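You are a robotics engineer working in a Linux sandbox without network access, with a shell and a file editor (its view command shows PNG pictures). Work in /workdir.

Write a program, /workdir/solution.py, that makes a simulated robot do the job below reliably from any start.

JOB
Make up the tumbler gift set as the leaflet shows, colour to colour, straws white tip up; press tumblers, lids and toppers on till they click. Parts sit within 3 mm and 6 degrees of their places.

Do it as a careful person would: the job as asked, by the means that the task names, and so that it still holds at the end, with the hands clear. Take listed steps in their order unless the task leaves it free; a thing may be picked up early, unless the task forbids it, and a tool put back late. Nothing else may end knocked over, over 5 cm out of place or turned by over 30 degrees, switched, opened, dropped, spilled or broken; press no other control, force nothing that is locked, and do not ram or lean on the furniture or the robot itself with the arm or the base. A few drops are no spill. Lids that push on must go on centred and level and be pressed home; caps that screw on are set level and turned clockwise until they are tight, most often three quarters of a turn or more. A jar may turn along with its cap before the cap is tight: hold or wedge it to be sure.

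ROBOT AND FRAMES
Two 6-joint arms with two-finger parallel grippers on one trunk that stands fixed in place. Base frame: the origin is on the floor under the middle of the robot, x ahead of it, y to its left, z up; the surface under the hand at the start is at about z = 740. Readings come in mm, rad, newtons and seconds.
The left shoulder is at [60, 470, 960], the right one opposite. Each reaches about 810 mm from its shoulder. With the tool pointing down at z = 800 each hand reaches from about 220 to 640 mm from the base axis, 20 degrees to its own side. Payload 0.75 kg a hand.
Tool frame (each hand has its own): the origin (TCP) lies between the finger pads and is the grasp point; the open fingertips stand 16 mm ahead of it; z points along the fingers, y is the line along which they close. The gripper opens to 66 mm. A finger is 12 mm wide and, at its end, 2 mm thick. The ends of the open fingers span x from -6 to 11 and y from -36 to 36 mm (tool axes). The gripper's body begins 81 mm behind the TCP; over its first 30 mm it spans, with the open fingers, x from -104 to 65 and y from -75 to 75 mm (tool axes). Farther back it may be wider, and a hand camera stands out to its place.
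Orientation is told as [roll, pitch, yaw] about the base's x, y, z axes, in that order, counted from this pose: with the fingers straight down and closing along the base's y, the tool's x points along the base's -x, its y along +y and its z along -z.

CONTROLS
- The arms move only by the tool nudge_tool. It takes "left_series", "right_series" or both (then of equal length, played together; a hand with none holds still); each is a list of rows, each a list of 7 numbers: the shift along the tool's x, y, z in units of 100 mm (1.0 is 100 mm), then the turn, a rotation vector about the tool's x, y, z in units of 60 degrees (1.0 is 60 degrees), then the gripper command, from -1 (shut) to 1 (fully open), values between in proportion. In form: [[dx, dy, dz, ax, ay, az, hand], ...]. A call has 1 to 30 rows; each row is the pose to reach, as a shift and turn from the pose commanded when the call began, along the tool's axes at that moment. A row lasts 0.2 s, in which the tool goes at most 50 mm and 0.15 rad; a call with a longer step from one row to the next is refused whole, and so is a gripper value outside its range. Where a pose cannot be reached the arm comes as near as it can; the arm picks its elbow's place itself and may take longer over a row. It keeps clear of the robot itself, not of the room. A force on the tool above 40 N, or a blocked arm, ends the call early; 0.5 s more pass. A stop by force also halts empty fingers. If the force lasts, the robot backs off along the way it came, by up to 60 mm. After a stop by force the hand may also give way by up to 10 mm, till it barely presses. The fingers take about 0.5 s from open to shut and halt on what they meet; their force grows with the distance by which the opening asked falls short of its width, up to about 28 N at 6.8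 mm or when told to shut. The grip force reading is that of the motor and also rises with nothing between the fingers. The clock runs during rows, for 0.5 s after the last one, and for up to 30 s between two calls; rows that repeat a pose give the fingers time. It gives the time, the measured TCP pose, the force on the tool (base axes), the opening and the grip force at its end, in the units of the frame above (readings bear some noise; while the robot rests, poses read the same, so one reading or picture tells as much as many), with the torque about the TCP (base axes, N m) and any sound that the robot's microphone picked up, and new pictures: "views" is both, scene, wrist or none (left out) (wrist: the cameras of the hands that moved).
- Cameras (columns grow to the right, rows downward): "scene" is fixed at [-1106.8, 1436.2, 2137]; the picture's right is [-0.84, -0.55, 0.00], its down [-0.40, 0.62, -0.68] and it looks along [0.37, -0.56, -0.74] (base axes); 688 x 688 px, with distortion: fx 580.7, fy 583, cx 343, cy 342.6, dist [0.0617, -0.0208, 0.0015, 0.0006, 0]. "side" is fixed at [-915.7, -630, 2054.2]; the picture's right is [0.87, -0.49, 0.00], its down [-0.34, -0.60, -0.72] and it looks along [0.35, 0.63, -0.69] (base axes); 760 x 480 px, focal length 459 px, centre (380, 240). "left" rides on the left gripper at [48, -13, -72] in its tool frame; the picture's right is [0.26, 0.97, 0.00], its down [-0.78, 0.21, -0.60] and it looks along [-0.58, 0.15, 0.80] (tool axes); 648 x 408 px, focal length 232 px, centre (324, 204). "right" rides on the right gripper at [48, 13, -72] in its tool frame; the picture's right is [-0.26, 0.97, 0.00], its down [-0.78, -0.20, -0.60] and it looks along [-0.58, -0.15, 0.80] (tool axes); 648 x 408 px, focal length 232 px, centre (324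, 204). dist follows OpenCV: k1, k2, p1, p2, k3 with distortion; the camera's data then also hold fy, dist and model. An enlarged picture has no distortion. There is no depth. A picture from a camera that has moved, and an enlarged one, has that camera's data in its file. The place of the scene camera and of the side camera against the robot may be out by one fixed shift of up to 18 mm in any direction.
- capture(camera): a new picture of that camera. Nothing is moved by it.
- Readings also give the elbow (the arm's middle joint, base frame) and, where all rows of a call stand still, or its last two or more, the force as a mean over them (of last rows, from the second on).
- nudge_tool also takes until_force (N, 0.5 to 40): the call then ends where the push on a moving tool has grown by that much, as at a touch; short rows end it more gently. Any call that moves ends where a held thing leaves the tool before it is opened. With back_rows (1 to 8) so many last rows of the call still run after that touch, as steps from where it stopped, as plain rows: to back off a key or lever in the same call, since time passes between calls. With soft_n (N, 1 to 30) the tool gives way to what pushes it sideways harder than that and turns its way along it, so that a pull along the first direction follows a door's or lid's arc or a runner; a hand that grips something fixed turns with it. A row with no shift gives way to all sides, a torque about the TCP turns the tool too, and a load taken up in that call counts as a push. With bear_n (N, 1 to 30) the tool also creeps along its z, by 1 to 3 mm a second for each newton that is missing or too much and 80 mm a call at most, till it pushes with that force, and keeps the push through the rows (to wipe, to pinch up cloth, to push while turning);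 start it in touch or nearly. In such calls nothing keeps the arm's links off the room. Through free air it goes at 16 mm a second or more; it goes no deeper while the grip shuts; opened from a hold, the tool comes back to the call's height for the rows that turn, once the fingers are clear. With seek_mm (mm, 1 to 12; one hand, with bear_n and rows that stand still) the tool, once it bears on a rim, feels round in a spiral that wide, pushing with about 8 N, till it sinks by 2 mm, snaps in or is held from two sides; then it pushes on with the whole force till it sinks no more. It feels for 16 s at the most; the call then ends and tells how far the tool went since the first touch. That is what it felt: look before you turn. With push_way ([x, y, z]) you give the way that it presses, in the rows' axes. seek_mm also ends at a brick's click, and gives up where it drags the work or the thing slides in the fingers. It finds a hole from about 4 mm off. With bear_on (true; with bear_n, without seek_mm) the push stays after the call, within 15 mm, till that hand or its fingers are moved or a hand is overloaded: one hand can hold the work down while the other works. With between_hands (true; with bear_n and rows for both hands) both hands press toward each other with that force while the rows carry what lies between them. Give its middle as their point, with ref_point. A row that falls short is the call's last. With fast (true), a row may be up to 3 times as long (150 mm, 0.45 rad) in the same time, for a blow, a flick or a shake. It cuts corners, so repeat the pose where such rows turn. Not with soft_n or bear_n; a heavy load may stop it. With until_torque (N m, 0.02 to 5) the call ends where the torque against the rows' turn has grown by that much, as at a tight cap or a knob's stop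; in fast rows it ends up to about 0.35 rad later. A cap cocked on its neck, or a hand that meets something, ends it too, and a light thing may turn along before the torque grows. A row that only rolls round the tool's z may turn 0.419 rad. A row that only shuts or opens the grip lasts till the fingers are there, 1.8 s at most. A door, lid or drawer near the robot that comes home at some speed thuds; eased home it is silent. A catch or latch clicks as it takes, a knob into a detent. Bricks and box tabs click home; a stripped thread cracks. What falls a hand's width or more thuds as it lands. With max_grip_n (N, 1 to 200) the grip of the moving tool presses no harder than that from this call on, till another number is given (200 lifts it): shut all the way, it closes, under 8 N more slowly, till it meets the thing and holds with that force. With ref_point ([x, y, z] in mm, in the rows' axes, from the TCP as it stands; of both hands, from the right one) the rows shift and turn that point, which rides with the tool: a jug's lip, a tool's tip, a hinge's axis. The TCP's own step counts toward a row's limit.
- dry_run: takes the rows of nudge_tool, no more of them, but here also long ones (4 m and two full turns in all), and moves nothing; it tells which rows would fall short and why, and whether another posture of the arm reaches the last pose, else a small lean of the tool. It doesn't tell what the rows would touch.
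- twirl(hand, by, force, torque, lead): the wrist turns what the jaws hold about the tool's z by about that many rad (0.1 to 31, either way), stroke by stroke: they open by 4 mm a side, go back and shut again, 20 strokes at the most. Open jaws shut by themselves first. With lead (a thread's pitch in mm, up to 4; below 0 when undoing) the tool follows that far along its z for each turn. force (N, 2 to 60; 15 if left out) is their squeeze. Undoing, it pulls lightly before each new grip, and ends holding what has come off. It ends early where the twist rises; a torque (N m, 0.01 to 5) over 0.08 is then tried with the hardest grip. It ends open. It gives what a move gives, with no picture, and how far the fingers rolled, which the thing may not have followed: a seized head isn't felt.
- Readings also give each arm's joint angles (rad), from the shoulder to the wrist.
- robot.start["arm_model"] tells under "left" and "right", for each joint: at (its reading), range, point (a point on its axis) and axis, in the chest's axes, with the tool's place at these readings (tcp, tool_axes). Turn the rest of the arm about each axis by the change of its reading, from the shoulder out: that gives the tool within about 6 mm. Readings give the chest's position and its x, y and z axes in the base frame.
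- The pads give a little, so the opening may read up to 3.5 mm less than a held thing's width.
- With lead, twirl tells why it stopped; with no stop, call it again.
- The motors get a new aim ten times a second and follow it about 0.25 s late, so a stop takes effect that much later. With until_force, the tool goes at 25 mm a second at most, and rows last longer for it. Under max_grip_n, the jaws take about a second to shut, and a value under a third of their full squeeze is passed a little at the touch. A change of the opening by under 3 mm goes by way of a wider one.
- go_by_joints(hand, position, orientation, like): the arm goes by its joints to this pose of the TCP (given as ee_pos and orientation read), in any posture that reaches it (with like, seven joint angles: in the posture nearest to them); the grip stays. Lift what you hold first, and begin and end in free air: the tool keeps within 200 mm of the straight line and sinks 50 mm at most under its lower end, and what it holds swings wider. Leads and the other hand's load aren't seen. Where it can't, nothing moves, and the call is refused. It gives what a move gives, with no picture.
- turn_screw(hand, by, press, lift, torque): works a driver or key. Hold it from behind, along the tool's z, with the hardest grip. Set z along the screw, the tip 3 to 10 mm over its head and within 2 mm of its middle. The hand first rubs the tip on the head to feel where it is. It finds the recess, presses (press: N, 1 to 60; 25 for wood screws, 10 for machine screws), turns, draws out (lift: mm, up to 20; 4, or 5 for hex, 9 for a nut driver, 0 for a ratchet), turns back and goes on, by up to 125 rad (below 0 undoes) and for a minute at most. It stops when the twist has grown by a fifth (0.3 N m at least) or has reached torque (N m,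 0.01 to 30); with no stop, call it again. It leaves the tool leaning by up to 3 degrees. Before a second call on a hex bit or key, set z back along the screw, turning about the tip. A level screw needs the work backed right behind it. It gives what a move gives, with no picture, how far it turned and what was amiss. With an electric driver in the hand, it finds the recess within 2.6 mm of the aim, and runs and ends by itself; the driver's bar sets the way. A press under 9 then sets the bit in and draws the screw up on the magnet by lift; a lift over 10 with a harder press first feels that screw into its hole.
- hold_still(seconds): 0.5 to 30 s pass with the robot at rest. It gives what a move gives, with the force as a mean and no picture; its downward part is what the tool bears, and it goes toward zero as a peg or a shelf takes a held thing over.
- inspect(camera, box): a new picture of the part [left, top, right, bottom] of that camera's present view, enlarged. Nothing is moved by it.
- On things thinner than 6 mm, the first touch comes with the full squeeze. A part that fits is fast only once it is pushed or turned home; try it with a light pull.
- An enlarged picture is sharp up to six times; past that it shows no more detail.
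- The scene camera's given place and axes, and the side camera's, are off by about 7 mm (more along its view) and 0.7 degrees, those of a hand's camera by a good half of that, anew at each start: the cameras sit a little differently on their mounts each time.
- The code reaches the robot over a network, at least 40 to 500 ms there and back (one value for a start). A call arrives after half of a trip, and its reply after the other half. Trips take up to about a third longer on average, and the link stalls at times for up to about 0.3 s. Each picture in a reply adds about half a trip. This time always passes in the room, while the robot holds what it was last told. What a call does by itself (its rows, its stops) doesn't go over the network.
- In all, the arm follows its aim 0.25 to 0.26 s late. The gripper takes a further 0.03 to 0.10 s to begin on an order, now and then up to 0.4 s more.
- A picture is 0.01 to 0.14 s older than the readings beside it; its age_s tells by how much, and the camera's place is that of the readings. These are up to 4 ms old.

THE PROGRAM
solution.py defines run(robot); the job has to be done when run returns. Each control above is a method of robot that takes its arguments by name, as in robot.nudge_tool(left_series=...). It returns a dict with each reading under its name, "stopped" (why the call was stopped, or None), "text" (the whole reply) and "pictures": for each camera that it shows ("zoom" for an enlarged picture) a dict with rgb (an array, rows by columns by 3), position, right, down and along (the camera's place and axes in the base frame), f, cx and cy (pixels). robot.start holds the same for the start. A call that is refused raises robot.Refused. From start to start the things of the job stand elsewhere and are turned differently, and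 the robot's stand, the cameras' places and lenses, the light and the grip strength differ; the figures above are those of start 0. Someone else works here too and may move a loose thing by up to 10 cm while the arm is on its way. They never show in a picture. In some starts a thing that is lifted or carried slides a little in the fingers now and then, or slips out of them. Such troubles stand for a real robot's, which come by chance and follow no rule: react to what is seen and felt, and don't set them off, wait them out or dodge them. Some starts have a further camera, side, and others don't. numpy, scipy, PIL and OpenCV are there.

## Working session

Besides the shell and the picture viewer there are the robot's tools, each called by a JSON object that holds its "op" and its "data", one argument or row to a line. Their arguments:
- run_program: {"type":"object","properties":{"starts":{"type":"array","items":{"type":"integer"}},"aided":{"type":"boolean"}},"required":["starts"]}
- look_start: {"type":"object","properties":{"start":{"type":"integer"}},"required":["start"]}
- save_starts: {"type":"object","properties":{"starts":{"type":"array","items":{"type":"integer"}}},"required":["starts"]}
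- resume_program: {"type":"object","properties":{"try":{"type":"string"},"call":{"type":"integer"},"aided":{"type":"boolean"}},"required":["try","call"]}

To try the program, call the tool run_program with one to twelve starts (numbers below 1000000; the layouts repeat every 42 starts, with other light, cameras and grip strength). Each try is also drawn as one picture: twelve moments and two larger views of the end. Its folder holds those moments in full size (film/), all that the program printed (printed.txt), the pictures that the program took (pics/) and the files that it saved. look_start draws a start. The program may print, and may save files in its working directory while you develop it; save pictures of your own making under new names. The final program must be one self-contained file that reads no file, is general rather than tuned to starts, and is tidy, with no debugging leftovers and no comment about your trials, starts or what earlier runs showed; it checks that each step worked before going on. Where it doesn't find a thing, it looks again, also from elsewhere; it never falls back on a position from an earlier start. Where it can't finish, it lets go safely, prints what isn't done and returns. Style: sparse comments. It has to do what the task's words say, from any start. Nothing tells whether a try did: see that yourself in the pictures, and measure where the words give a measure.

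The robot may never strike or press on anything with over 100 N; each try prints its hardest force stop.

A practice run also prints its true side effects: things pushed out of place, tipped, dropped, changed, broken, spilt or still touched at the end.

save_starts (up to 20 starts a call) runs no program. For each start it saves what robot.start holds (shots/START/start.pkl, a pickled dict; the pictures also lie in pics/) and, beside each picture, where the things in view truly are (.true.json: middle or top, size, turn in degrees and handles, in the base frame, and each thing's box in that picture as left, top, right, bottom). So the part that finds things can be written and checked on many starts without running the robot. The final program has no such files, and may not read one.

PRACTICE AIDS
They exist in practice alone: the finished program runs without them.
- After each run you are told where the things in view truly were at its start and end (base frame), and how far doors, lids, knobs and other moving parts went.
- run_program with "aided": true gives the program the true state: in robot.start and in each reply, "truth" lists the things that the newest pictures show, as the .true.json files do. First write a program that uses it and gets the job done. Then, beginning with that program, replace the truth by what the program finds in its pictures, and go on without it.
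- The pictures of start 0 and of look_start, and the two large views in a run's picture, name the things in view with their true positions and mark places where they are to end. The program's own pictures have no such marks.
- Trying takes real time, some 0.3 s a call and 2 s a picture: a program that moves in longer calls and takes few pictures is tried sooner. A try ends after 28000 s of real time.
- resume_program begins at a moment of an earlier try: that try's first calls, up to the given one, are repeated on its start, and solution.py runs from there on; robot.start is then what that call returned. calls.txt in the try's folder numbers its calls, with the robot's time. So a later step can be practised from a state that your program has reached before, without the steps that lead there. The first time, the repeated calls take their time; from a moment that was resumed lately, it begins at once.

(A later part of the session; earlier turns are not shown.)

```bash
cd /workdir; cat dev/src/2_vision*
```

```text
# ---------------------------------------------------------------- the parts

COLOURS = ('pink', 'teal', 'purple')
HUES = {'pink': (326, 21), 'teal': (177, 19), 'purple': (259, 22), 'wood': (26, 13), 'yellow': (49, 12)}
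RING_PITCH = 86.0

# A part is a stack of tubes about its axis, told from the middle of its underside.
Piece = namedtuple('Piece', 'paint bore radius foot top bevel_foot bevel_top rough x', defaults=(0.0, 0.0, 1.0, 0.0))


def pieces_of(kind, colour):
    if kind == 'stand':
        return [Piece(c, 31.2, 35.3, 22, 30, x=RING_PITCH * (i - 1)) for i, c in enumerate(colour)]
    return {
        'boot': [Piece(colour, 0, 30, 0, 26, 1.5, 0.9)],
        'tumbler': [Piece('swirl', 0, 26.75, 0, 126.7, 1.5), Piece('plain', 24.6, 26.6, 126.7, 130),
                    Piece('mouth', 0, 23.6, 128.9, 129)],
        'lid': [Piece(colour, 0, 27, 8.4, 18), Piece('hidden', 0, 23.3, 0, 8.4)],
        'socket': [Piece('hidden', 5, 8, 0, 30)],
        'straw': [Piece(colour, 0, 4, 0, 145.5, 0.8), Piece('plain', 0, 4.1, 145.5, 164, rough=1.3),
                  Piece('hidden', 0, 3.9, 164, 164.8), Piece('black', 0, 3.0, 164.8, 164.9, rough=1.5)],
        'topper': [Piece(colour, 0, 8.95, 0, 11, 0.3), Piece(colour, 0, 12, 11, 24.2, 2.9, 4.2, 3.0),
                   Piece('yellow', 0, 4.0, 24.6, 26.9, 0, 1.4, 1.5)],
    }[kind]


class Thing:
    def __init__(self, kind, colour, index):
        self.kind, self.colour = kind, colour
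        self.slot = slice(index, index + 6)
        self.pieces = pieces_of(kind, colour)
        self.height = max(piece.top for piece in self.pieces)
        self.radius = max(piece.radius for piece in self.pieces)
        self.p = self.R = self.last = None
        self.holder, self.grasped = None, 0.0
        self.seated = self.clicked = False
        self.counts, self.tried, self.vantages = Counter(), [], []

    def __str__(self):
        return self.kind if self.kind == 'stand' else f'{self.colour} {self.kind}'


def piece_points(piece, margin=0.0, count=12, heights=2):
    """Rings of points about a piece, in the part's frame."""
    ring = spin(2, np.arange(count) * 2 * np.pi / count)[..., 0] * max(piece.radius + margin, 0)
    return np.vstack([ring + [piece.x, 0, z] for z in np.linspace(piece.foot, piece.top, heights)])


def piece_outline(piece, eye, spacing):
    """Points and outward normals of a piece's silhouette, seen from `eye` in the part's frame."""
    r, a, b = piece.radius, piece.bevel_foot, piece.bevel_top
    bore = piece.bore * (piece.paint in COLOURS)
    corners = [(bore, piece.foot), (r - a, piece.foot), (r, piece.foot + a), (r, piece.top - b), (r - b, piece.top)]
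    corners += [(bore + 1.5, piece.top), (bore, piece.top - 1.5)] if bore else [(0, piece.top)]
    corners = np.array(list(dict.fromkeys(corners)), float)
    faces = unit((np.roll(corners, -1, 0) - corners)[:, ::-1] * [1, -1])
    centre = np.array([piece.x, 0, 0])
    eye = eye - centre
    angles = np.linspace(0, 2 * np.pi, int(np.clip(2 * np.pi * r / spacing, 16, 72)), endpoint=False)
    radial = np.stack([np.cos(angles), np.sin(angles), 0 * angles], 1)
    points, normals = [], []
    for i, (reach, z) in enumerate(corners):
        if reach > 0:
            ring = reach * radial + z * UP
            before, after = (f[0] * radial + f[1] * UP for f in (faces[i - 1], faces[i]))
            s, t = ((eye - ring) * before).sum(1), ((eye - ring) * after).sum(1)
            points.append(ring[s * t < 0])
            normals.append((before * abs(t)[:, None] + after * abs(s)[:, None])[s * t < 0])
    length = piece.top - b - piece.foot - a
    if norm(eye[:2]) > r + 1 and length > 2:
        count = int(np.clip(length / spacing, 1, 30))
        heights = piece.foot + a + (np.arange(count) + 0.5) * length / count
        for way in (1, -1):
            angle = np.arctan2(eye[1], eye[0]) + way * np.arccos(r / norm(eye[:2]))
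            out = np.array([np.cos(angle), np.sin(angle), 0])
            points.append(r * out + np.outer(heights, UP))
            normals.append(np.tile(out, (count, 1)))
    return np.concatenate(points) + centre, unit(np.concatenate(normals))


def entries(offset, rays, axis, bore, radius, foot, top):
    """How far rays go before they enter tubes, from origins at `offset` from the tubes; inf where they miss."""
    height, climb = (offset * axis).sum(-1), (rays * axis).sum(-1) + 1e-12
    a, b = 1 - climb ** 2 + 1e-12, (rays * offset).sum(-1) - height * climb
    c = (offset ** 2).sum(-1) - height ** 2
    ends = (foot - height) / climb, (top - height) / climb
    with np.errstate(invalid='ignore'):
        outer, inner = (np.sqrt(b * b - a * (c - r ** 2)) for r in (radius, bore))
        enter = np.maximum(np.minimum(*ends), (-b - outer) / a)
        leave = np.minimum(np.maximum(*ends), (-b + outer) / a)
        enter = np.where(abs(enter * a + b) < inner, (-b + inner) / a, enter)
        return np.where((enter < leave) & (enter > 0), enter, np.inf)


def first_hits(eye, rays, tubes, skip=None):
    """Index of the tube that each ray meets first, or -1."""
    centre = np.array([p + R[:, 0] * piece.x for _, piece, p, R in tubes])
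    axis = np.array([R[:, 2] for *_, R in tubes])
    enter = entries(eye - centre, rays[:, None], axis, *np.array([piece[1:5] for _, piece, *_ in tubes], float).T)
    enter[:, np.arange(len(tubes)) == skip] = np.inf
    return np.where(np.isfinite(enter.min(1)), enter.argmin(1), -1)


# ---------------------------------------------------------------- pictures


def tint(image, colour):
    a = image[..., 0] - (image[..., 1] + image[..., 2]) / 2
    b = (image[..., 1] - image[..., 2]) * 0.866
    chroma = np.hypot(a, b)
    hue, width = HUES[colour]
    off = abs((np.arctan2(b, a) / DEG - hue + 180) % 360 - 180)
    return ramp(off, 1.3 * width, 0.7 * width) * ramp(chroma / (image.max(-1) + 1), 0.15, 0.3) * ramp(chroma, 6, 14)


def white_balance(rgb):
    image = rgb.astype(np.float32)
    high, low = image.max(2), image.min(2)
    grey = image[(high > 90) & (high < 245) & (high - low < 0.25 * high)]
    if len(grey) < 500:
        return np.ones(3, np.float32)
    return 1 / np.median(grey / grey.mean(1, keepdims=True), 0)


def closed(mask, gap):
    size = 2 * int(gap / 2) + 3
    return cv2.morphologyEx(mask, cv2.MORPH_CLOSE, np.ones((size, size), np.uint8))


def sample(image, uv):
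    uv = uv.astype(np.float32)
    return cv2.remap(image, uv[..., 0], uv[..., 1], cv2.INTER_LINEAR, borderMode=cv2.BORDER_REPLICATE)


class View:
    """A hand camera's picture. The filter keeps its place p and axes R up to date."""

    def __init__(self, arm, picture):
        self.arm, self.q = arm, arm.q.copy()
        self.image = picture['rgb'].astype(np.float32) * arm.balance
        self.f = picture['f']
        self.centre = np.array([picture['cx'], picture['cy']]) - 0.5
        self.p = self.R = self.free = None
        self.tints = {}

    def tint(self, colour):
        if colour not in self.tints:
            self.tints[colour] = tint(cv2.GaussianBlur(self.image, (0, 0), 0.7), colour).astype(np.float32)
        return self.tints[colour]

    def field(self, paint, colour, scale):
        """A picture that is high where the paint shows."""
        if paint in ('mouth', 'plain'):
            return -5 * np.log(self.image.mean(2) + 15)
        if paint == 'black':
            return ramp(self.image.max(2), 90, 45)
        if paint == 'swirl':
            return closed(self.tint(colour), 10 * scale)
        return self.tint(paint)

    def depth(self, points):
        return (points - self.p) @ self.R[:, 2]

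    def project(self, points):
        d = (points - self.p) @ self.R
        return self.centre + self.f * d[..., :2] / np.maximum(d[..., 2:], 1)

    def mask(self, hulls):
        """Mark as hidden what is dark and lies where the hands should be."""
        hands = np.zeros(self.image.shape[:2], np.uint8)
        for hull in hulls:
            if self.depth(hull).max() > 10:
                corners = np.clip(self.project(hull), -20000, 20000).astype(np.int32)
                cv2.fillConvexPoly(hands, cv2.convexHull(corners), 1)
        smooth = cv2.blur(self.image, (3, 3))
        hidden = cv2.dilate(hands, np.ones((5, 5))) & (smooth.max(2) < 85) & (np.ptp(smooth, axis=2) < 40)
        hidden[[0, -1]] = hidden[:, [0, -1]] = 1
        self.free = 1 - cv2.dilate(hidden, np.ones((9, 9))).astype(np.float32)

    def read(self, picture, points):
        """The picture's values at points in space; zero outside it."""
        uv = np.rint(np.clip(self.project(points), 0, np.array(picture.shape[1::-1]) - 1)).astype(int)
        return picture[uv[..., 1], uv[..., 0]] * self.free[uv[..., 1], uv[..., 0]] * (self.depth(points) > 20)

    def sees(self, points):
        return self.read(self.free, points) > 0

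    def edges(self, uv, normal, paint, colour, window, scale):
        """Offsets along the normals to the best edge of that paint, and where one was found."""
        margin = int(max(7, 6.5 * scale))
        steps = np.arange(-round(2 * window) - margin, round(2 * window) + margin + 1) / 2
        lines = uv[:, None] + steps[:, None] * normal[:, None]
        tangent = (normal[:, ::-1] * [1, -1])[:, None]
        strip = sum(sample(self.image, lines + k * tangent) for k in (-1, 0, 1)) / 3
        change = 2 * np.gradient(strip, axis=1)
        rise = change.mean(2)
        whole = np.sqrt(((change - rise[..., None]) ** 2).sum(2) + 0.3 * rise ** 2)
        own = tint(strip, paint if paint in HUES else colour or 'wood')

        def at(values, *shifts):
            return np.max([values[:, margin + k:len(steps) - margin + k] for k in shifts], 0)

        def calm(way):
            return 1 / (1 + (at(whole, *way * np.arange(5, margin)) / 3.5) ** 2)

        strength = np.maximum(at(rise, 0), 0) / 2 if paint == 'black' else at(whole, 0)
        if paint in HUES:
            score = at(own, -3, -5) * at(1 - own, 5, 6)
        elif paint == 'black':
            score = ramp(at(strip.max(2), -4), 80, 50)
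        elif paint == 'mouth':
            score = 2 * calm(-1) * ramp(at(strip.max(2), -5), 160, 100)
        elif paint == 'swirl':
            score = 1.5 * calm(1) * (1 - at(own, 5))
        else:
            score = np.maximum(1.5 * calm(1), at(own, 5)) * (1 - at(own, -5))
        steps = steps[margin:-margin]
        score = score * strength * np.exp(-0.5 * (steps / window) ** 2)
        score[:, 1:-1] *= (strength[:, 1:-1] >= strength[:, 2:]) & (strength[:, 1:-1] >= strength[:, :-2])
        best, rows = score[:, 1:-1].argmax(1) + 1, np.arange(len(uv))
        a, b, c = (strength[rows, best + k] for k in (-1, 0, 1))
        return steps[best] + 0.25 * np.clip((a - c) / (a - 2 * b + c - 1e-6), -1, 1), score[rows, best] > 2.5

    def best_shift(self, uv, normal, field, spread, width):
        """The shift in the picture that puts `field` inside an outline and not outside it."""
        reach = min(3 * np.sqrt(np.linalg.eigvalsh(spread)[-1]) + 1, 60)
        ticks = np.linspace(-reach, reach, 2 * int(min(reach, 20)) + 1)
        shifts = np.stack(np.meshgrid(ticks, ticks), -1).reshape(-1, 2)
        width = max(width, 0.6 * (ticks[1] - ticks[0]))
        field = cv2.GaussianBlur(field, (0, 0), 0.6 * width)
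        points = uv + shifts[:, None]
        score = np.clip(sample(field, points - width * normal) - sample(field, points + width * normal), -1, 1).mean(1)
        unlikely = (shifts @ np.linalg.inv(spread + np.eye(2)) * shifts).sum(1)
        return shifts[(score - 0.008 * unlikely).argmax()]


# ---------------------------------------------------------------- the filter

ARM_SPREAD = np.r_[np.array([0.8, 0.8, 0.8, 2.5, 2.5, 3.0]) * DEG, np.array([0.1, 0.15, 0.4, 0.4]) * DEG,
                   4, 4, 4, [0.25 * DEG] * 3, [0.9] * 3, [0.18 * DEG] * 3]
OFFSET, FLEX, MOUNT, DRIFT = slice(0, 6), slice(6, 10), slice(10, 16), slice(16, 22)

Outline = namedtuple('Outline', 'paint points normals rough', defaults=(1.0,))
Fit = namedtuple('Fit', 'seen share surprise')
MATCH = 0.45


def matches(fit, least=MATCH):
    return fit.seen >= 8 and fit.share > least and fit.surprise < 40


class World:
    """Each arm's joint offsets, flex, camera mount and drift, and the pose of every thing."""

    def __init__(self, arms):
        self.arms = arms
        self.things = []
        self.x = np.zeros(2 * len(ARM_SPREAD))
        self.P = np.diag(np.tile(ARM_SPREAD, 2) ** 2)
        self.drifted_at = {arm: arm.q for arm in arms}

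    def add(self, kind, colour):
        thing = Thing(kind, colour, len(self.x))
        self.x, self.P = np.pad(self.x, (0, 6)), np.pad(self.P, (0, 6))
        self.things.append(thing)
        return thing

    def known(self):
        return [thing for thing in self.things if thing.p is not None]

    def part(self, arm, which):
        start = self.arms.index(arm) * len(ARM_SPREAD)
        return slice(start + which.start, start + which.stop)

    def bend(self, arm, q):
        load = gravity(arm.side, q)
        return self.x[self.part(arm, OFFSET)] + load * np.pad(self.x[self.part(arm, FLEX)], 1)

    def chain(self, arm, q):
        """Where the arm truly is when its joints read q."""
        chain = forward(arm.side, q + self.bend(arm, q))
        drift = self.x[self.part(arm, DRIFT)]
        return chain._replace(p=chain.p + drift[:3], R=rotation(drift[3:]) @ chain.R)

    def tool(self, arm):
        return self.chain(arm, arm.q)[:2]

    def joints(self, arm, p, R):
        """The readings at which the tool truly has this pose."""
        drift = self.x[self.part(arm, DRIFT)]
        true = inverse(arm.side, p - drift[:3], rotation(-drift[3:]) @ R)
        return true - self.bend(arm, true - self.bend(arm, true))

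    def camera(self, arm, q):
        p, R = self.chain(arm, q)[:2]
        place, axes = camera_mount(arm.side)
        mount = self.x[self.part(arm, MOUNT)]
        return p + R @ (place + mount[:3]), R @ rotation(mount[3:]) @ axes

    def local(self, thing):
        change = self.x[thing.slot]
        return thing.p + change[:3], rotation(change[3:]) @ thing.R

    def pose(self, thing):
        p, R = self.local(thing)
        if thing.holder:
            at, axes = self.tool(thing.holder)
            return at + axes @ p, axes @ R
        return p, R

    def point(self, thing, height):
        p, R = self.pose(thing)
        return p + R[:, 2] * height

    def stands(self, thing):
        return self.pose(thing)[1][2, 2] > np.cos(15 * DEG)

    def solid(self, thing, margin=0.0):
        """Points whose convex hull holds the thing."""
        p, R = self.pose(thing)
        if thing.kind == 'stand':
            return p + np.array(list(itertools.product((-130, 130), (-61, 61), (0, 30)))) @ R.T
        return p + np.vstack([piece_points(piece, margin) for piece in thing.pieces]) @ R.T

    def scene(self):
        return [(thing, self.pose(thing), self.solid(thing)) for thing in self.known() if not thing.holder]

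    def put(self, thing, p, R, spread, holder=None, pivot=0.0):
        """Start a thing's estimate afresh, in the base frame or in the holder's tool frame."""
        thing.p, thing.R, thing.holder = np.array(p, float), R, holder
        self.x[thing.slot] = self.P[thing.slot] = self.P[:, thing.slot] = 0
        self.loosen(thing, spread, pivot)

    def tie(self, thing, base, p, spread, pivot=0.0):
        """Stand a thing upright at p, with an estimate that follows that of its base."""
        self.put(thing, p, np.eye(3), spread, pivot=pivot)
        follow = carried(np.eye(6), p - self.pose(base)[0])
        self.P[thing.slot] += follow @ self.P[base.slot]
        self.P[:, thing.slot] += self.P[:, base.slot] @ follow.T

    def forget(self, thing):
        thing.last = self.point(thing, thing.height / 2)
        thing.p, thing.holder, thing.seated = None, None, False

    def loosen(self, thing, spread, pivot=0.0):
        twists = carried(np.diag(np.array(spread, float) * [1, 1, 1, DEG, DEG, DEG]), -pivot * thing.R[:, 2])
        self.P[thing.slot, thing.slot] += twists @ twists.T

    def jostle(self, things, spread):
        """These things may have shifted as one."""
        shifts = np.zeros((len(self.x), 2))
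        for thing in things:
            shifts[thing.slot][:2] = spread * np.eye(2)
        self.P += shifts @ shifts.T

    def drift(self, arm, q, at_least=0.0):
        """The part of the arm's error that no model holds is renewed as the arm moves."""
        before, now = forward(arm.side, self.drifted_at[arm]), forward(arm.side, q)
        way = norm(now.p - before.p) + 200 * norm(rotvec(now.R @ before.R.T))
        keep = np.exp(-max(way + 4, at_least) / 250)
        part = self.part(arm, DRIFT)
        self.x[part] *= keep
        self.P[part] *= keep
        self.P[:, part] *= keep
        self.P[part, part] += np.diag(ARM_SPREAD[DRIFT] ** 2) * (1 - keep ** 2)
        self.drifted_at[arm] = q

    def hand_twists(self, arm, q, point):
        chain = self.chain(arm, q)
        joints = np.vstack([levers(arm.side, chain, point).T, chain.axes.T])
        twists = np.zeros((6, len(self.x)))
        twists[:, self.part(arm, OFFSET)] = joints
        twists[:, self.part(arm, FLEX)] = (joints * gravity(arm.side, q))[:, 1:5]
        twists[:, self.part(arm, DRIFT)] = carried(np.eye(6), point - chain.p)
        return twists, np.kron(np.eye(2), chain.R)

    def thing_twists(self, thing, point):
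        twists, turned = np.zeros((6, len(self.x))), np.eye(6)
        if thing.holder:
            twists, turned = self.hand_twists(thing.holder, thing.holder.q, point)
        twists[:, thing.slot] = carried(turned, point - self.pose(thing)[0])
        return twists

    def twists(self, view, thing, point):
        """How a thing (None: the camera's own fingers) moves against the camera with the state."""
        twists, turned = self.hand_twists(view.arm, view.q, point)
        twists = self.thing_twists(thing, point) - twists if thing else 0 * twists
        twists[:, self.part(view.arm, MOUNT)] = -carried(turned, point - view.p)
        return twists

    def doubt(self, thing, base, point):
        """Size and heading of the greatest level uncertainty between two things at a point."""
        twists = (self.thing_twists(thing, point) - self.thing_twists(base, point))[:2]
        sizes, ways = np.linalg.eigh(twists @ self.P @ twists.T)
        return np.sqrt(sizes[1]), np.arctan2(ways[1, 1], ways[0, 1])

    def aim(self, view):
        view.p, view.R = self.camera(view.arm, view.q)

    def view(self, arm, picture):
        view = View(arm, picture)
        self.aim(view)
        hulls = []
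        for other in self.arms:
            chain = self.chain(other, other.q)
            parts = finger_hulls(other.gap)
            if other is not arm:
                parts += [np.array(list(itertools.product(*block))) for block in hand_blocks(other.side)]
                parts = [part + 4 * np.sign(part - part.mean(0)) for part in parts]
            hulls += [chain.p + part @ chain.R.T for part in parts]
        view.mask(hulls)
        return view

    def outlines(self, view, thing):
        """The stretches of a thing's silhouette that nothing hides and that stand out."""
        tubes = [(other, piece, *pose) for other in self.known() for pose in [self.pose(other)]
                 for piece in other.pieces]
        shades = np.array([other.colour if piece.paint == 'swirl' else piece.paint
                           for other, piece, *_ in tubes] + [''])
        found = []
        for i, (other, piece, p, R) in enumerate(tubes):
            if other is not thing or piece.paint == 'hidden':
                continue
            pixel = max(view.depth(p + R @ [piece.x, 0, (piece.foot + piece.top) / 2]), 40) / view.f
            if piece.paint == 'plain' and pixel > 0.8 or piece.radius < 3 * pixel:
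                continue
            points, normals = piece_outline(piece, (view.p - p) @ R, 5 * pixel)
            points, normals = p + points @ R.T, normals @ R.T
            inner = first_hits(view.p, unit(points - normals - view.p), tubes)
            outer = first_hits(view.p, unit(points + max(1.5, 3 * pixel) * normals - view.p), tubes,
                               None if piece.bore else i)
            keep = view.sees(points) & (inner == i) & (shades[outer] != shades[i])
            if piece.paint == 'swirl':
                keep &= (shades[outer] != 'plain') & (shades[outer] != 'mouth')
            if keep.any():
                found.append(Outline(piece.paint, points[keep], normals[keep], piece.rough))
        return found

    def finger_outlines(self, view):
        p, R = self.chain(view.arm, view.q)[:2]
        found = []
        for (a, b, out), way in itertools.product(FINGER_EDGES, (1, -1)):
            a, b = (p + R @ ((np.array(end) + [0, view.arm.gap / 2, 0]) * [1, way, 1]) for end in (a, b))
            normal = unit(np.cross(a - view.p, b - view.p))
            normal *= np.sign(normal @ R @ (np.array(out) * [1, way, 1]))
            found.append(Outline('black', a + np.outer(np.linspace(0.12, 0.88, 8), b - a), np.tile(normal, (8, 1))))
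        return found

    def fit(self, view, thing, least=MATCH):
        """Fit a thing's outline to a picture; a fit that matches updates the filter."""
        before, tries = self.x, []
        for lead in ('mouth', 'plain', 'swirl', None) if thing and thing.kind == 'tumbler' else ('any', None):
            self.x = before
            tries.append(self.descend(view, thing, lead) + (self.x,))
            if matches(tries[-1][0], 0.7) or tries[0][0].seen < 6:
                break
        result, update, self.x = max(tries, key=lambda option: option[0].share - option[0].surprise / 200)
        if matches(result, least):
            self.P = self.P - update[0] @ update[1] @ update[0].T
            self.P = (self.P + self.P.T) / 2
        else:
            self.x = before
        self.aim(view)
        return result

    def descend(self, view, thing, lead):
        """Shift the outline of the leading paint as a whole, then let it close in on the edges."""
        before, result, update = self.x, Fit(0, 0.0, 0.0), None
        for window in (None if lead else 6, 4, 2.5, 2):
            self.aim(view)
            outlines = self.outlines(view, thing) if thing else self.finger_outlines(view)
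            seen = sum(len(o.points) for o in outlines)
            if seen < 6:
                return Fit(seen, 0.0, 0.0), None
            if not window:
                leading = [o for o in outlines if o.paint == lead and len(o.points) > 25]
                outlines = leading or [o for o in outlines if o.paint not in ('plain', 'yellow')]
            origin = self.pose(thing)[0] if thing else view.p
            twists = self.twists(view, thing, origin)
            spread = twists @ self.P @ twists.T
            rows = self.edge_rows(view, thing, outlines, origin, spread, window)
            if rows is None:
                continue
            in_hand = thing is not None and thing.holder is view.arm
            depth = (self.point(thing, thing.grasped) - view.p) * 0.3 / thing.radius if in_hand else np.zeros(3)
            information, pull, share = solve_edges(rows, spread, twists @ (self.x - before), depth)
            gain = np.linalg.inv(np.eye(6) + information @ spread)
            self.x = before + self.P @ twists.T @ gain @ pull
            result = Fit(seen, share, gain @ pull @ spread @ gain @ pull)
            update = self.P @ twists.T, gain @ information
        return result, update

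    def edge_rows(self, view, thing, outlines, origin, spread, window):
        """For each outline: offsets in pixels, their gradients, validity, scale and roughness."""
        rows = []
        for paint, points, normals, rough in outlines:
            uv, normal = view.project(points), unit((normals @ view.R)[:, :2])
            d = (points - view.p) @ view.R
            scale = view.f / np.median(d[:, 2])
            slope = np.c_[normal, -(normal * d[:, :2]).sum(1) / d[:, 2]] * view.f / d[:, 2:] @ view.R.T
            gradient = np.c_[slope, np.cross(points - origin, slope)]
            if window:
                offsets, found = view.edges(uv, normal, paint, thing and thing.colour,
                                            window * max(1, scale / 2.5), scale)
            elif thing and len(uv) >= 6:
                across = scale * view.R[:, :2].T @ carried(np.eye(6), points.mean(0) - origin)[:3]
                shift = view.best_shift(uv, normal, view.field(paint, thing.colour, scale),
                                        across @ spread @ across.T, 1.2 if thing.kind == 'stand' else 2.0)
                offsets, found, scale = normal @ shift, np.ones(len(uv), bool), 2 * scale + 6
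            else:
                continue
            rows.append((offsets, gradient, found, scale * rough, rough))
        return rows or None

    def find_mount(self, view):
        """Place the camera on its hand by the edges of the open fingers."""
        ticks = np.arange(-14, 14.1, 1.5)
        shifts = np.array(list(itertools.product(ticks, repeat=3)))
        R = self.chain(view.arm, view.q).R
        dark = cv2.GaussianBlur(ramp(view.image.max(2), 95, 55).astype(np.float32), (0, 0), 1.5)
        score = -0.013 * (shifts ** 2).sum(1)
        for _, points, normals, _ in self.finger_outlines(view):
            uv, normal = view.project(points - (shifts @ R.T)[:, None]), unit((normals @ view.R)[:, :2])
            score += (sample(dark, uv - 3 * normal) - sample(dark, uv + 3 * normal)).sum(1)
        self.x[self.part(view.arm, MOUNT)][:3] += shifts[score.argmax()]
        return matches(self.fit(view, None))


def solve_edges(rows, spread, moved, depth):
    """Robustly boil edge offsets down to information on the relative pose.

    Each outline may be a little off and a little fat or thin, and the whole may seem off by `depth`.
    """
    offsets, gradient, found = (np.concatenate([row[k] for row in rows]) for k in range(3))
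    group = np.concatenate([np.full(len(row[0]), i) for i, row in enumerate(rows)])
    scales, rough = np.array([row[3:] for row in rows]).T
    slack = np.c_[0.12 * rough[group, None] * gradient[:, :3], (0.25 + 0.08 * scales)[group]]
    slack = (slack[:, None] * np.eye(len(rows))[group][..., None]).reshape(len(group), -1)
    slack = np.c_[slack, gradient[:, :3] @ depth]
    design, wanted = np.c_[gradient, slack], offsets + gradient @ moved
    tolerance = np.maximum(0.9, 0.3 * scales)[group]
    base = found / (0.55 * tolerance) ** 2 / np.maximum(1, np.bincount(group) / 14)[group]
    misfit = offsets / 2
    for _ in range(4):
        weight = base / (1 + (misfit / tolerance) ** 2) ** 2
        square, pull = design.T @ (design * weight[:, None]), design.T @ (weight * wanted)
        loose = np.linalg.inv(square[6:, 6:] + np.eye(slack.shape[1]))
        information = square[:6, :6] - square[:6, 6:] @ loose @ square[6:, :6]
        firm = pull[:6] - square[:6, 6:] @ loose @ pull[6:]
        step = spread @ np.linalg.solve(np.eye(6) + information @ spread, firm)
        misfit = wanted - design @ np.r_[step, loose @ (pull[6:] - square[6:, :6] @ step)]
    return information, firm, (found & (abs(misfit) < tolerance)).mean()
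```

```bash
cd /workdir; cat dev/src/8_job*
```

```text
# ---------------------------------------------------------------- handling a part


class Astray(Mishap):
    def __init__(self, thing):
        super().__init__(f'the {thing} is not where it was')
        self.thing = thing


def about(point, reach):
    return [point + [x, y, 0] for x, y in ((reach, 0), (-reach, 0), (0, reach), (0, -reach))]


class Handler(Planner):
    """Takes, passes on, puts on and lets go of parts, checking each move by eye."""

    def span(self, thing, low, high, margin):
        ends = [self.world.point(thing, z) for z in (max(low, 0), min(high, thing.height))]
        across = self.world.pose(thing)[1][:, :2].T * (thing.radius + margin)
        return [end + way * side for end in ends for side in across for way in (1, -1)]

    def servo(self, arm, goal, tolerance, tries=3):
        """Correct the hand until the readings put the grasp point at the goal."""
        for _ in range(tries):
            point, R = goal()
            miss = self.grip_pose(arm)[0] - point
            DBG.note('  servo', miss)  #D
            if norm(miss * [1, 1, 0.5]) < tolerance:
                break
            self.line(arm, point, R)

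    def take(self, hold, thing):
        """Close in on a part, watching it, and grip it."""
        world, arm, handling = self.world, hold.arm, HANDLING[thing.kind]
        standing = world.stands(thing)
        way = -hold.R[:, 2] if thing.holder else unit(UP - hold.R[:, 1] * hold.R[2, 1])
        tips = (finger_points(handling.berth) - GRIP) @ hold.R.T + world.point(thing, hold.height)
        off = np.clip((world.solid(thing) @ way).max() - (tips @ way).min() + 5, 15, 70)

        def goal(distance):
            point, axis, jaws = world.point(thing, hold.height), world.pose(thing)[1][:, 2], hold.R[:, 1]
            skew = axis @ jaws * (not hold.skew)
            R = swing(jaws, unit(jaws - axis * skew * (abs(skew) > 3 * DEG))) @ hold.R
            floor = 0 if thing.holder else world.solid(thing)[:, 2].min()
            return point + UP * rise(point, R, handling.berth, floor) + distance * way, R

        def sight(spread, lean):
            if not thing.holder:
                world.loosen(thing, [spread, spread, 0.2 * spread, lean, lean, 1.5 * lean], hold.height)
            subjects = self.span(thing, (hold.height - 50) * standing, thing.height, 8 + 2 * spread)
            if not matches(self.look(arm, [thing], subjects)[thing]):
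                raise Astray(thing)

        thing.tried.append(hold)
        arm.jaws = handling.berth
        self.travel(arm, self.reading_for(arm, *goal(off + 28)))
        sight(3.0, 3.0 if thing.kind in ('lid', 'topper') else 0.7)
        self.retreats[arm] = goal(off + 20)[0]
        self.line(arm, *goal(off))
        sight(0.7, 0.3)
        self.servo(arm, lambda: goal(off), (handling.berth - handling.width) / 4.5)
        self.line(arm, *goal(0), step=7)
        sight(0.7, 0.3)
        self.servo(arm, lambda: goal(0), 1.6, 2)
        self.driver.grip(arm, 0, 5)
        DBG.note('  gap', arm.gap, DBG.force(arm))  #D
        if not -5 < arm.gap - handling.width < 3:
            raise Mishap(f'the jaws missed the {thing}')
        at, axes = world.tool(arm)
        point, R = axes.T @ (world.point(thing, hold.height) - at), axes.T @ world.pose(thing)[1]
        R = swing(R[:, 2], unit(R[:, 2] * [1, 0, 1])) @ R
        spread = np.array([1.2, 0.5, 1.2, 1.2, 2.5, 1.2]) * (1 + abs(hold.skew) / (12 * DEG))
        world.put(thing, point * [1, 0, 1] - R[:, 2] * hold.height, R, spread, arm, hold.height)
        thing.grasped, arm.payload = hold.height, handling.mass
        thing.tried.pop()

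    def check_hold(self, thing):
        if thing.holder.gap < HANDLING[thing.kind].width - 5:
            raise Mishap(f'the {thing} has slipped out')

    def pick(self, hold, thing):
        arm = hold.arm
        lift = 48 if thing.kind == 'straw' and self.world.stands(thing) else 28
        self.park(self.other(arm))
        self.take(hold, thing)
        self.driver.clicked = False
        point, R = self.grip_pose(arm)
        self.retreats[arm] = point + UP * lift
        self.line(arm, point + UP * lift, R, free=False)
        self.check_hold(thing)
        self.look(arm, [thing])

    def over(self, thing, foot, yaw):
        """The grasp point and tool axes that stand the held part upright on `foot`."""
        p, axes = self.world.local(thing)
        R = attitude(yaw, self.grip_of(thing).tilt[0])
        R = swing(R @ axes[:, 2], UP) @ R
        return foot + R @ (GRIP - p), R

    def release(self, thing):
        arm, (p, R) = thing.holder, self.world.pose(thing)
        self.driver.grip(arm, HANDLING[thing.kind].width + 16)
        self.world.put(thing, p, R, [1.5, 1.5, 2.0, 1.0, 1.0, 0])
        arm.payload = 0.0
        point, axes = self.grip_pose(arm)
        self.retreats[arm] = np.r_[point[:2], self.world.solid(thing)[:, 2].max() + 32]
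        self.regain(arm)
        self.line(arm, self.retreats[arm], axes, free=False)

    def set_down(self, thing, spot):
        world, arm = self.world, thing.holder
        yaw = YAWS[self.ground_costs(arm, thing, self.grip_of(thing), spot).argmin()]
        self.park(self.other(arm))
        self.travel(arm, self.reading_for(arm, *self.over(thing, spot + 36 * UP, yaw)))
        self.check_hold(thing)
        world.loosen(thing, [1.0, 0.2, 1.0, 0.4, 1.5, 0.4], thing.grasped)
        self.look(arm, [thing])
        self.retreats[arm] = self.grip_pose(arm)[0]
        self.line(arm, *self.over(thing, spot - 2 * UP, yaw), step=6, free=False)
        self.release(thing)
        world.put(thing, np.r_[world.pose(thing)[0][:2], spot[2]], np.eye(3), [2, 2, 2, 1, 1, 0])
        if not matches(self.look(arm, [thing])[thing]):
            raise Astray(thing)

    def put_aside(self, thing):
        """Let go of a part that cannot go on now: stand it on free ground, or else lower it as it is held."""
        arm, grip, here = thing.holder, self.grip_of(thing), self.world.pose(thing)[0]
        spots = self.free_spots(thing, lambda spots: norm(spots - (here + shoulder(arm.side)) / 2) / 100, 6)
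        for spot in spots:
            if thing.kind != 'straw' and np.isfinite(self.ground_costs(arm, thing, grip, spot).min() + grip_cost(thing, grip)):
                return self.set_down(thing, spot)
        R = attitude(YAWS, wrapped(grip.tilt[0], 90 * DEG))
        for spot in spots:
            point = spot + UP * (5 - ((self.hull(arm) - GRIP) @ R[0, 2]).min())
            costs = self.awkwardness(arm, point + 10 * UP, R, arm.gap, (0, 30 * UP), [thing])
            if np.isfinite(costs.min()):
                self.travel(arm, self.reading_for(arm, point + 40 * UP, R[costs.argmin()]))
                self.line(arm, point, R[costs.argmin()], step=6, free=False)
                break
        self.release(thing)
        self.world.forget(thing)

    def hand_over(self, thing, meeting, hold):
        giver, handling = thing.holder, HANDLING[thing.kind]
        self.park(hold.arm)
        self.travel(giver, self.reading_for(giver, *meeting))
        self.check_hold(thing)
        self.world.loosen(thing, [1, 0.3, 1, 0.5, 3, 0.5], thing.grasped)
        self.look(giver, [thing])
        self.take(hold, thing)
        del self.retreats[hold.arm]
        point, R = self.grip_pose(giver)
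        self.retreats[giver] = point - 70 * R[:, 2]
        giver.payload = 0.0
        self.driver.grip(giver, handling.berth + 6)
        self.line(giver, self.retreats[giver], R, free=False)
        self.check_hold(thing)
        self.look(hold.arm, [thing])

    def observe(self, thing, avoid):
        """Bring the free arm's camera to where it best sees how the held part stands over its base."""
        observer, base, point = self.other(thing.holder), self.base_of(thing), self.mouth(thing) + 8 * UP
        heading = self.world.doubt(thing, base, point)[1]
        slope = (38 if thing.kind in ('boot', 'tumbler') else 28) * DEG
        cost, q = self.vantage(observer, point, sideways(heading, slope, avoid), (thing, base))
        DBG.note(f'  observe cost {cost:.1f} doubt {self.world.doubt(thing, base, point)[0]:.1f} at {heading / DEG:.0f}')  #D
        if q is not None:
            avoid.append(bearing(point - self.world.camera(observer, q)[0]))
            if abs(q - observer.q).max() > 0.05:
                self.travel(observer, q)

    def watchers(self, arm):
        return [each for each in (arm, self.other(arm)) if each not in self.parked]

    def sight(self, thing):
        """See the held part and its base with both cameras; tell whether all that was seen fitted."""
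        base, mouth = self.base_of(thing), self.mouth(thing)
        self.check_hold(thing)
        subjects = self.span(thing, 0, 50 if thing.kind == 'straw' else thing.height, 6)
        subjects += about(mouth, max(thing.radius, base.radius) + 8) + about(mouth - 35 * UP, 8)
        fits = [self.look(arm, [base, thing], subjects) for arm in self.watchers(thing.holder)]
        for each in (base, thing):
            seen = [fit[each] for fit in fits if fit[each].seen >= 15]
            if seen and not any(map(matches, seen)):
                raise Astray(each)
        return all(map(matches, fits[-1].values()))

    def unsettle(self, thing, spread):
        """What a part goes onto may have shifted a little."""
        below = [self.parts[kind, thing.colour] for kind in KINDS[:KINDS.index(thing.kind)]]
        self.world.jostle(below or [self.stand], spread)
        self.world.loosen(self.base_of(thing), np.array([0.3, 0.3, 0.1, 0.15, 0.15, 0.3]) * spread)
        if thing.kind == 'topper':
            self.world.loosen(below[-1], [0, 0, 0, spread, spread, 0], 120)

    def insert(self, thing):
        """Line the held part up over its base with both cameras, and put it on."""
        world, arm, handling, base = self.world, thing.holder, HANDLING[thing.kind], self.base_of(thing)
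        yaw = YAWS[self.seat_costs(arm, thing, self.grip_of(thing)).argmin()]

        def goal(lift):
            return self.over(thing, self.mouth(thing) + UP * lift, yaw)

        def line_up():
            self.bound_for = {arm: [self.reading_for(arm, *goal(-share * handling.entry)) for share in (0.5, 1)]}
            try:
                for _ in range(3):
                    self.observe(thing, thing.vantages)
                    if self.sight(thing) and world.doubt(thing, base, self.mouth(thing))[0] < 0.85:
                        break
            finally:
                self.bound_for = {}

        self.park(self.other(arm))
        self.travel(arm, self.reading_for(arm, *goal(26)))
        self.retreats[arm] = goal(26)[0]
        self.check_hold(thing)
        for attempt in range(3):
            world.loosen(thing, np.array([1.0, 0.2, 1.0, 0.4, 1.5, 0.4]) * (1 + thing.counts['mishaps'] / 2), thing.grasped)
            self.unsettle(thing, 0.8)
            if attempt:
                self.line(arm, *goal(16), step=7, free=False)
            self.look(arm, [base, thing])
            if attempt != 1:
                line_up()
            self.line(arm, *goal(9), step=7)
            self.sight(thing)
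            self.line(arm, *goal(3.5), step=5)
            self.servo(arm, lambda: goal(3.5), 1.1, 4)
            DBG.state(self, thing, 'above')  #D
            point, R = goal(-5.5)
            self.line(arm, point, R, step=4, free=False)
            DBG.state(self, thing, 'in')  #D
            if self.driver.clicked or self.grip_pose(arm)[0][2] - point[2] < 3.2:
                return self.send_home(thing, yaw)
        raise Mishap(f'the {thing} does not go in')

    def send_home(self, thing, yaw):
        """Lower a part that has entered, press it until it clicks, and let go of it centred."""
        arm, handling = thing.holder, HANDLING[thing.kind]
        if not self.driver.clicked:
            point, R = self.over(thing, self.seat(thing) - 1.5 * UP, yaw)
            self.line(arm, point, R, step=5 if handling.entry < 50 else 12, free=False)
            DBG.state(self, thing, 'down')  #D
        if handling.press and not self.driver.clicked:
            thing.counts['pushes'] += 1
            self.driver.push(arm, handling.press * np.array([0.6, 1, 1.5]))
            DBG.state(self, thing, 'pressed')  #D
        if handling.press:
            level = self.grip_pose(arm)[0][2] + 0.3
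            point, R = self.over(thing, self.centre(thing), yaw)
            self.line(arm, np.r_[point[:2], level], R, free=False)
        self.release(thing)
        self.unsettle(thing, 0.8)
        self.settle(thing, 2.0, 2.5)
        subjects = self.span(thing, handling.entry, thing.height, 10) + about(self.mouth(thing) - 30 * UP, 10)
        fits = [self.look(each, [self.base_of(thing), thing], subjects)[thing] for each in self.watchers(arm)]
        DBG.state(self, thing, 'left')  #D
        if not any(map(matches, fits)):
            raise Astray(thing)

    def reseat(self, thing):
        """Take hold of a part that is on its base but not right, and send it home again."""
        grips = grips_on(thing)
        costs = {arm: self.seat_costs(arm, thing, grips) + grip_cost(thing, grips)[:, None] for arm in self.arms}
        arm = min(self.arms, key=lambda arm: costs[arm].min())
        i, k = np.unravel_index(costs[arm].argmin(), costs[arm].shape)
        thing.counts['reseats'] += 1
        self.park(self.other(arm))
        self.take(Hold(arm, grips.height[i], attitude(YAWS[k], grips.tilt[i])), thing)
        self.send_home(thing, YAWS[k])

    def centre(self, thing):
        """The part's seat, or for a topper where that is when its straw stands upright."""
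        seat = self.seat(thing)
        return np.r_[self.mouth(self.base_of(thing))[:2], seat[2]] if thing.kind == 'topper' else seat

    def settle(self, thing, slack, lean):
        entry = HANDLING[thing.kind].entry
        self.world.tie(thing, self.base_of(thing), self.seat(thing), [slack, slack, slack, lean, lean, 0], entry)


# ---------------------------------------------------------------- the job


class Job(Handler):
    """Works through the parts in the leaflet's order, taking stock after every mishap."""

    def __init__(self, robot):
        super().__init__(robot)
        self.upset = self.suspect = False

    def misfit(self, thing):
        """How far a part is beside and above its seat, and how far it leans."""
        p, R = self.world.pose(thing)
        high = p[2] - self.seat(thing)[2]
        off = p + R[:, 2] * max(HANDLING[thing.kind].entry - high, 0) - self.mouth(thing)
        return norm(off[:2]), high, np.arccos(np.clip(R[2, 2], -1, 1)) / DEG

    def entered(self, thing):
        aside, high, lean = self.misfit(thing)
        if self.driver.clicked:
            return aside < 15 and abs(high) < 15 and lean < 30
        return aside < 3.5 and -5 < high < HANDLING[thing.kind].entry - 2 and lean < 12

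    def is_home(self, thing):
        aside, high, lean = self.misfit(thing)
        DBG.note(f'home? {thing} aside {aside:.1f} high {high:.1f} lean {lean:.1f}', self.driver.clicked, self.world.point(thing, thing.height / 2) - self.centre(thing))  #D
        if self.driver.clicked:
            off = self.world.point(thing, thing.height / 2) - self.centre(thing)
            return thing.kind != 'topper' or norm(off[:2]) < 1.9 or thing.counts['reseats'] > 1
        if HANDLING[thing.kind].press:
            return thing.counts['pushes'] > 1 and aside < 2 and high < 1.2 and lean < 3
        return aside < 2.5 and high < 2.8 and (lean < 4.5 or thing.kind == 'straw')

    def locate(self, thing):
        """Find a part again: on its base if it was last there, else on the bench."""
        middle = self.seat(thing) + UP * thing.height / 2
        if thing.last is not None and norm((thing.last - middle)[:2]) < 25:
            top = middle + UP * max(thing.height / 2 - 40, 0)
            views = self.circle(top, 230, surround(top, thing.radius + 45))
            self.unsettle(thing, 1.5)
            self.revisit(views, 4)
            self.adopt(thing, views, [(1, middle + lift * UP, UP) for lift in (0, 8)])
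            DBG.located(self, thing)  #D
        if thing.p is None:
            self.search(thing)

    def step(self, thing):
        """Take a part one step nearer to its place."""
        if thing.p is None:
            return self.locate(thing)
        if not thing.holder and self.entered(thing):
            if self.is_home(thing):
                return self.accept(thing)
            if self.driver.clicked or thing.kind == 'straw' or thing.counts['pushes'] < 2 and thing.kind != 'boot':
                return self.reseat(thing)
        plan = self.plan(thing)
        DBG.plan(self, thing, plan)  #D
        if not thing.holder:
            self.pick(plan.hold, thing)
        elif plan.taker:
            thing.counts['regrips'] += 1
            self.hand_over(thing, plan.meeting, plan.taker)
        elif plan.spot is not None:
            thing.counts['regrips'] += 1
            self.set_down(thing, plan.spot)
        else:
            self.insert(thing)

    def accept(self, thing):
        if thing.kind not in ('straw', 'topper'):
            self.settle(thing, 0.6 if thing.kind == 'boot' else 0.3, 0.3)
        thing.seated = True

    def review(self):
        """Look the stand and all that is on it over from several sides, and give up what is not there."""
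        world, stand = self.world, self.stand
        seated = [thing for thing in self.parts.values() if thing.seated]
        points = np.vstack([world.solid(thing) for thing in [stand] + seated])
        views = self.circle((points.min(0) + points.max(0)) / 2, 340, points)

        def verdict(thing):
            fits = []
            for view in views:
                world.drift(view.arm, view.q, 400)
                fits.append(world.fit(view, thing))
            DBG.note(f'  review {thing}', [f'{f.seen} {f.share:.2f} {f.surprise:.0f}' for f in fits])  #D
            return 'there' if any(map(matches, fits)) else 'gone' if any(fit.seen >= 15 for fit in fits) else 'hidden'

        world.jostle([stand] + seated, 2.0)
        verdicts = {thing: verdict(thing) for thing in [stand] + seated}
        if verdicts[stand] == 'gone' and 'there' not in verdicts.values():
            return self.follow_stand(seated)
        for thing in seated:
            if not (thing.kind == 'boot' or self.base_of(thing).seated) or verdicts[thing] == 'gone':
                print(f'the {thing} is not seen in its place')
                world.forget(thing)

    def follow_stand(self, seated):
        """Find the stand anew, and what was on it with it."""
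        tops = max([TABLE + 30] + [self.world.solid(thing)[:, 2].max() for thing in seated])
        before = self.stand.p, self.stand.R
        for thing in [self.stand] + seated:
            self.world.forget(thing)
        try:
            self.search(self.stand, tops)
        finally:
            if self.stand.p is None:
                self.stand.p, self.stand.R = before
            for thing in seated:
                self.settle(thing, 1.0, 1.0)
                thing.seated = True

    def take_stock(self):
        """After a mishap: open the hands that hold nothing loose, and draw them back."""
        for arm in sorted(self.arms, key=lambda arm: self.held(arm) is not None):
            thing = self.held(arm)
            if thing and arm.gap < HANDLING[thing.kind].width - 5:
                DBG.note(f'dropped {thing}', self.world.pose(thing)[0])  #D
                self.world.forget(thing)
                arm.payload = 0.0
            elif thing and thing.clicked:
                self.release(thing)
            if not self.held(arm) and arm.jaws < arm.gap + 3:
                self.driver.grip(arm, arm.gap + 16)
            self.regain(arm)
            if arm in self.retreats:
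                self.line(arm, self.retreats.pop(arm), self.grip_pose(arm)[1], free=False)

    def next_part(self):
        for kind in KINDS:
            things = [thing for colour in COLOURS for thing in [self.parts[kind, colour]]
                      if not thing.seated and (kind == 'boot' or self.base_of(thing).seated)
                      and thing.counts['steps'] < 30 and thing.counts['mishaps'] < 7]
            if things:
                return max(things, key=lambda thing: (
                    thing.counts['steps'], min(norm(self.seat(thing) - shoulder(side)) for side in (-1, 1))))

    def attempt(self, action, thing=None):
        """Run an action, after putting right what the last one left; tell whether it went through."""
        try:
            if self.upset:
                self.upset = False
                self.take_stock()
            for arm in self.arms:
                if self.held(arm) not in (None, thing):
                    self.put_aside(self.held(arm))
            if self.suspect:
                self.suspect = False
                self.review()
            else:
                action()
            return True
        except (Mishap, ValueError) as mishap:
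            print(mishap)
            DBG.mishap(thing, mishap)  #D
            self.upset = True
            if isinstance(mishap, Astray) and not mishap.thing.holder:
                self.suspect = mishap.thing.seated or mishap.thing is self.stand
                if not self.suspect:
                    self.world.forget(mishap.thing)
            return False

    def bring_out(self, thing):
        if thing.p is None:
            self.locate(thing)
        if plan := self.way_out(thing):
            self.pick(plan.hold, thing)
            self.set_down(thing, plan.spot)

    def look_ahead(self):
        """Fetch out the lids and toppers that the growing set would shut in."""
        for thing in self.parts.values():
            while thing.kind in ('lid', 'topper') and thing.counts['mishaps'] < 3 and not thing.counts['steps']:
                if self.attempt(lambda: self.bring_out(thing), thing):
                    break
                thing.counts['mishaps'] += 1

    def assemble(self):
        for _ in range(2):
            if self.stand.p is None:
                self.attempt(self.survey)
        for _ in range(2 * (self.stand.p is not None)):
            while thing := self.next_part():
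                if thing.kind in ('boot', 'tumbler') and not thing.counts['steps']:
                    self.look_ahead()
                self.driver.clicked = thing.clicked
                thing.counts['steps'] += 1
                thing.counts['mishaps'] += not self.attempt(lambda: self.step(thing), thing)
                thing.clicked = self.driver.clicked
            if self.attempt(self.review) and not self.next_part():
                break
        for arm in self.arms * 2:
            self.attempt(lambda: self.park(arm))
```

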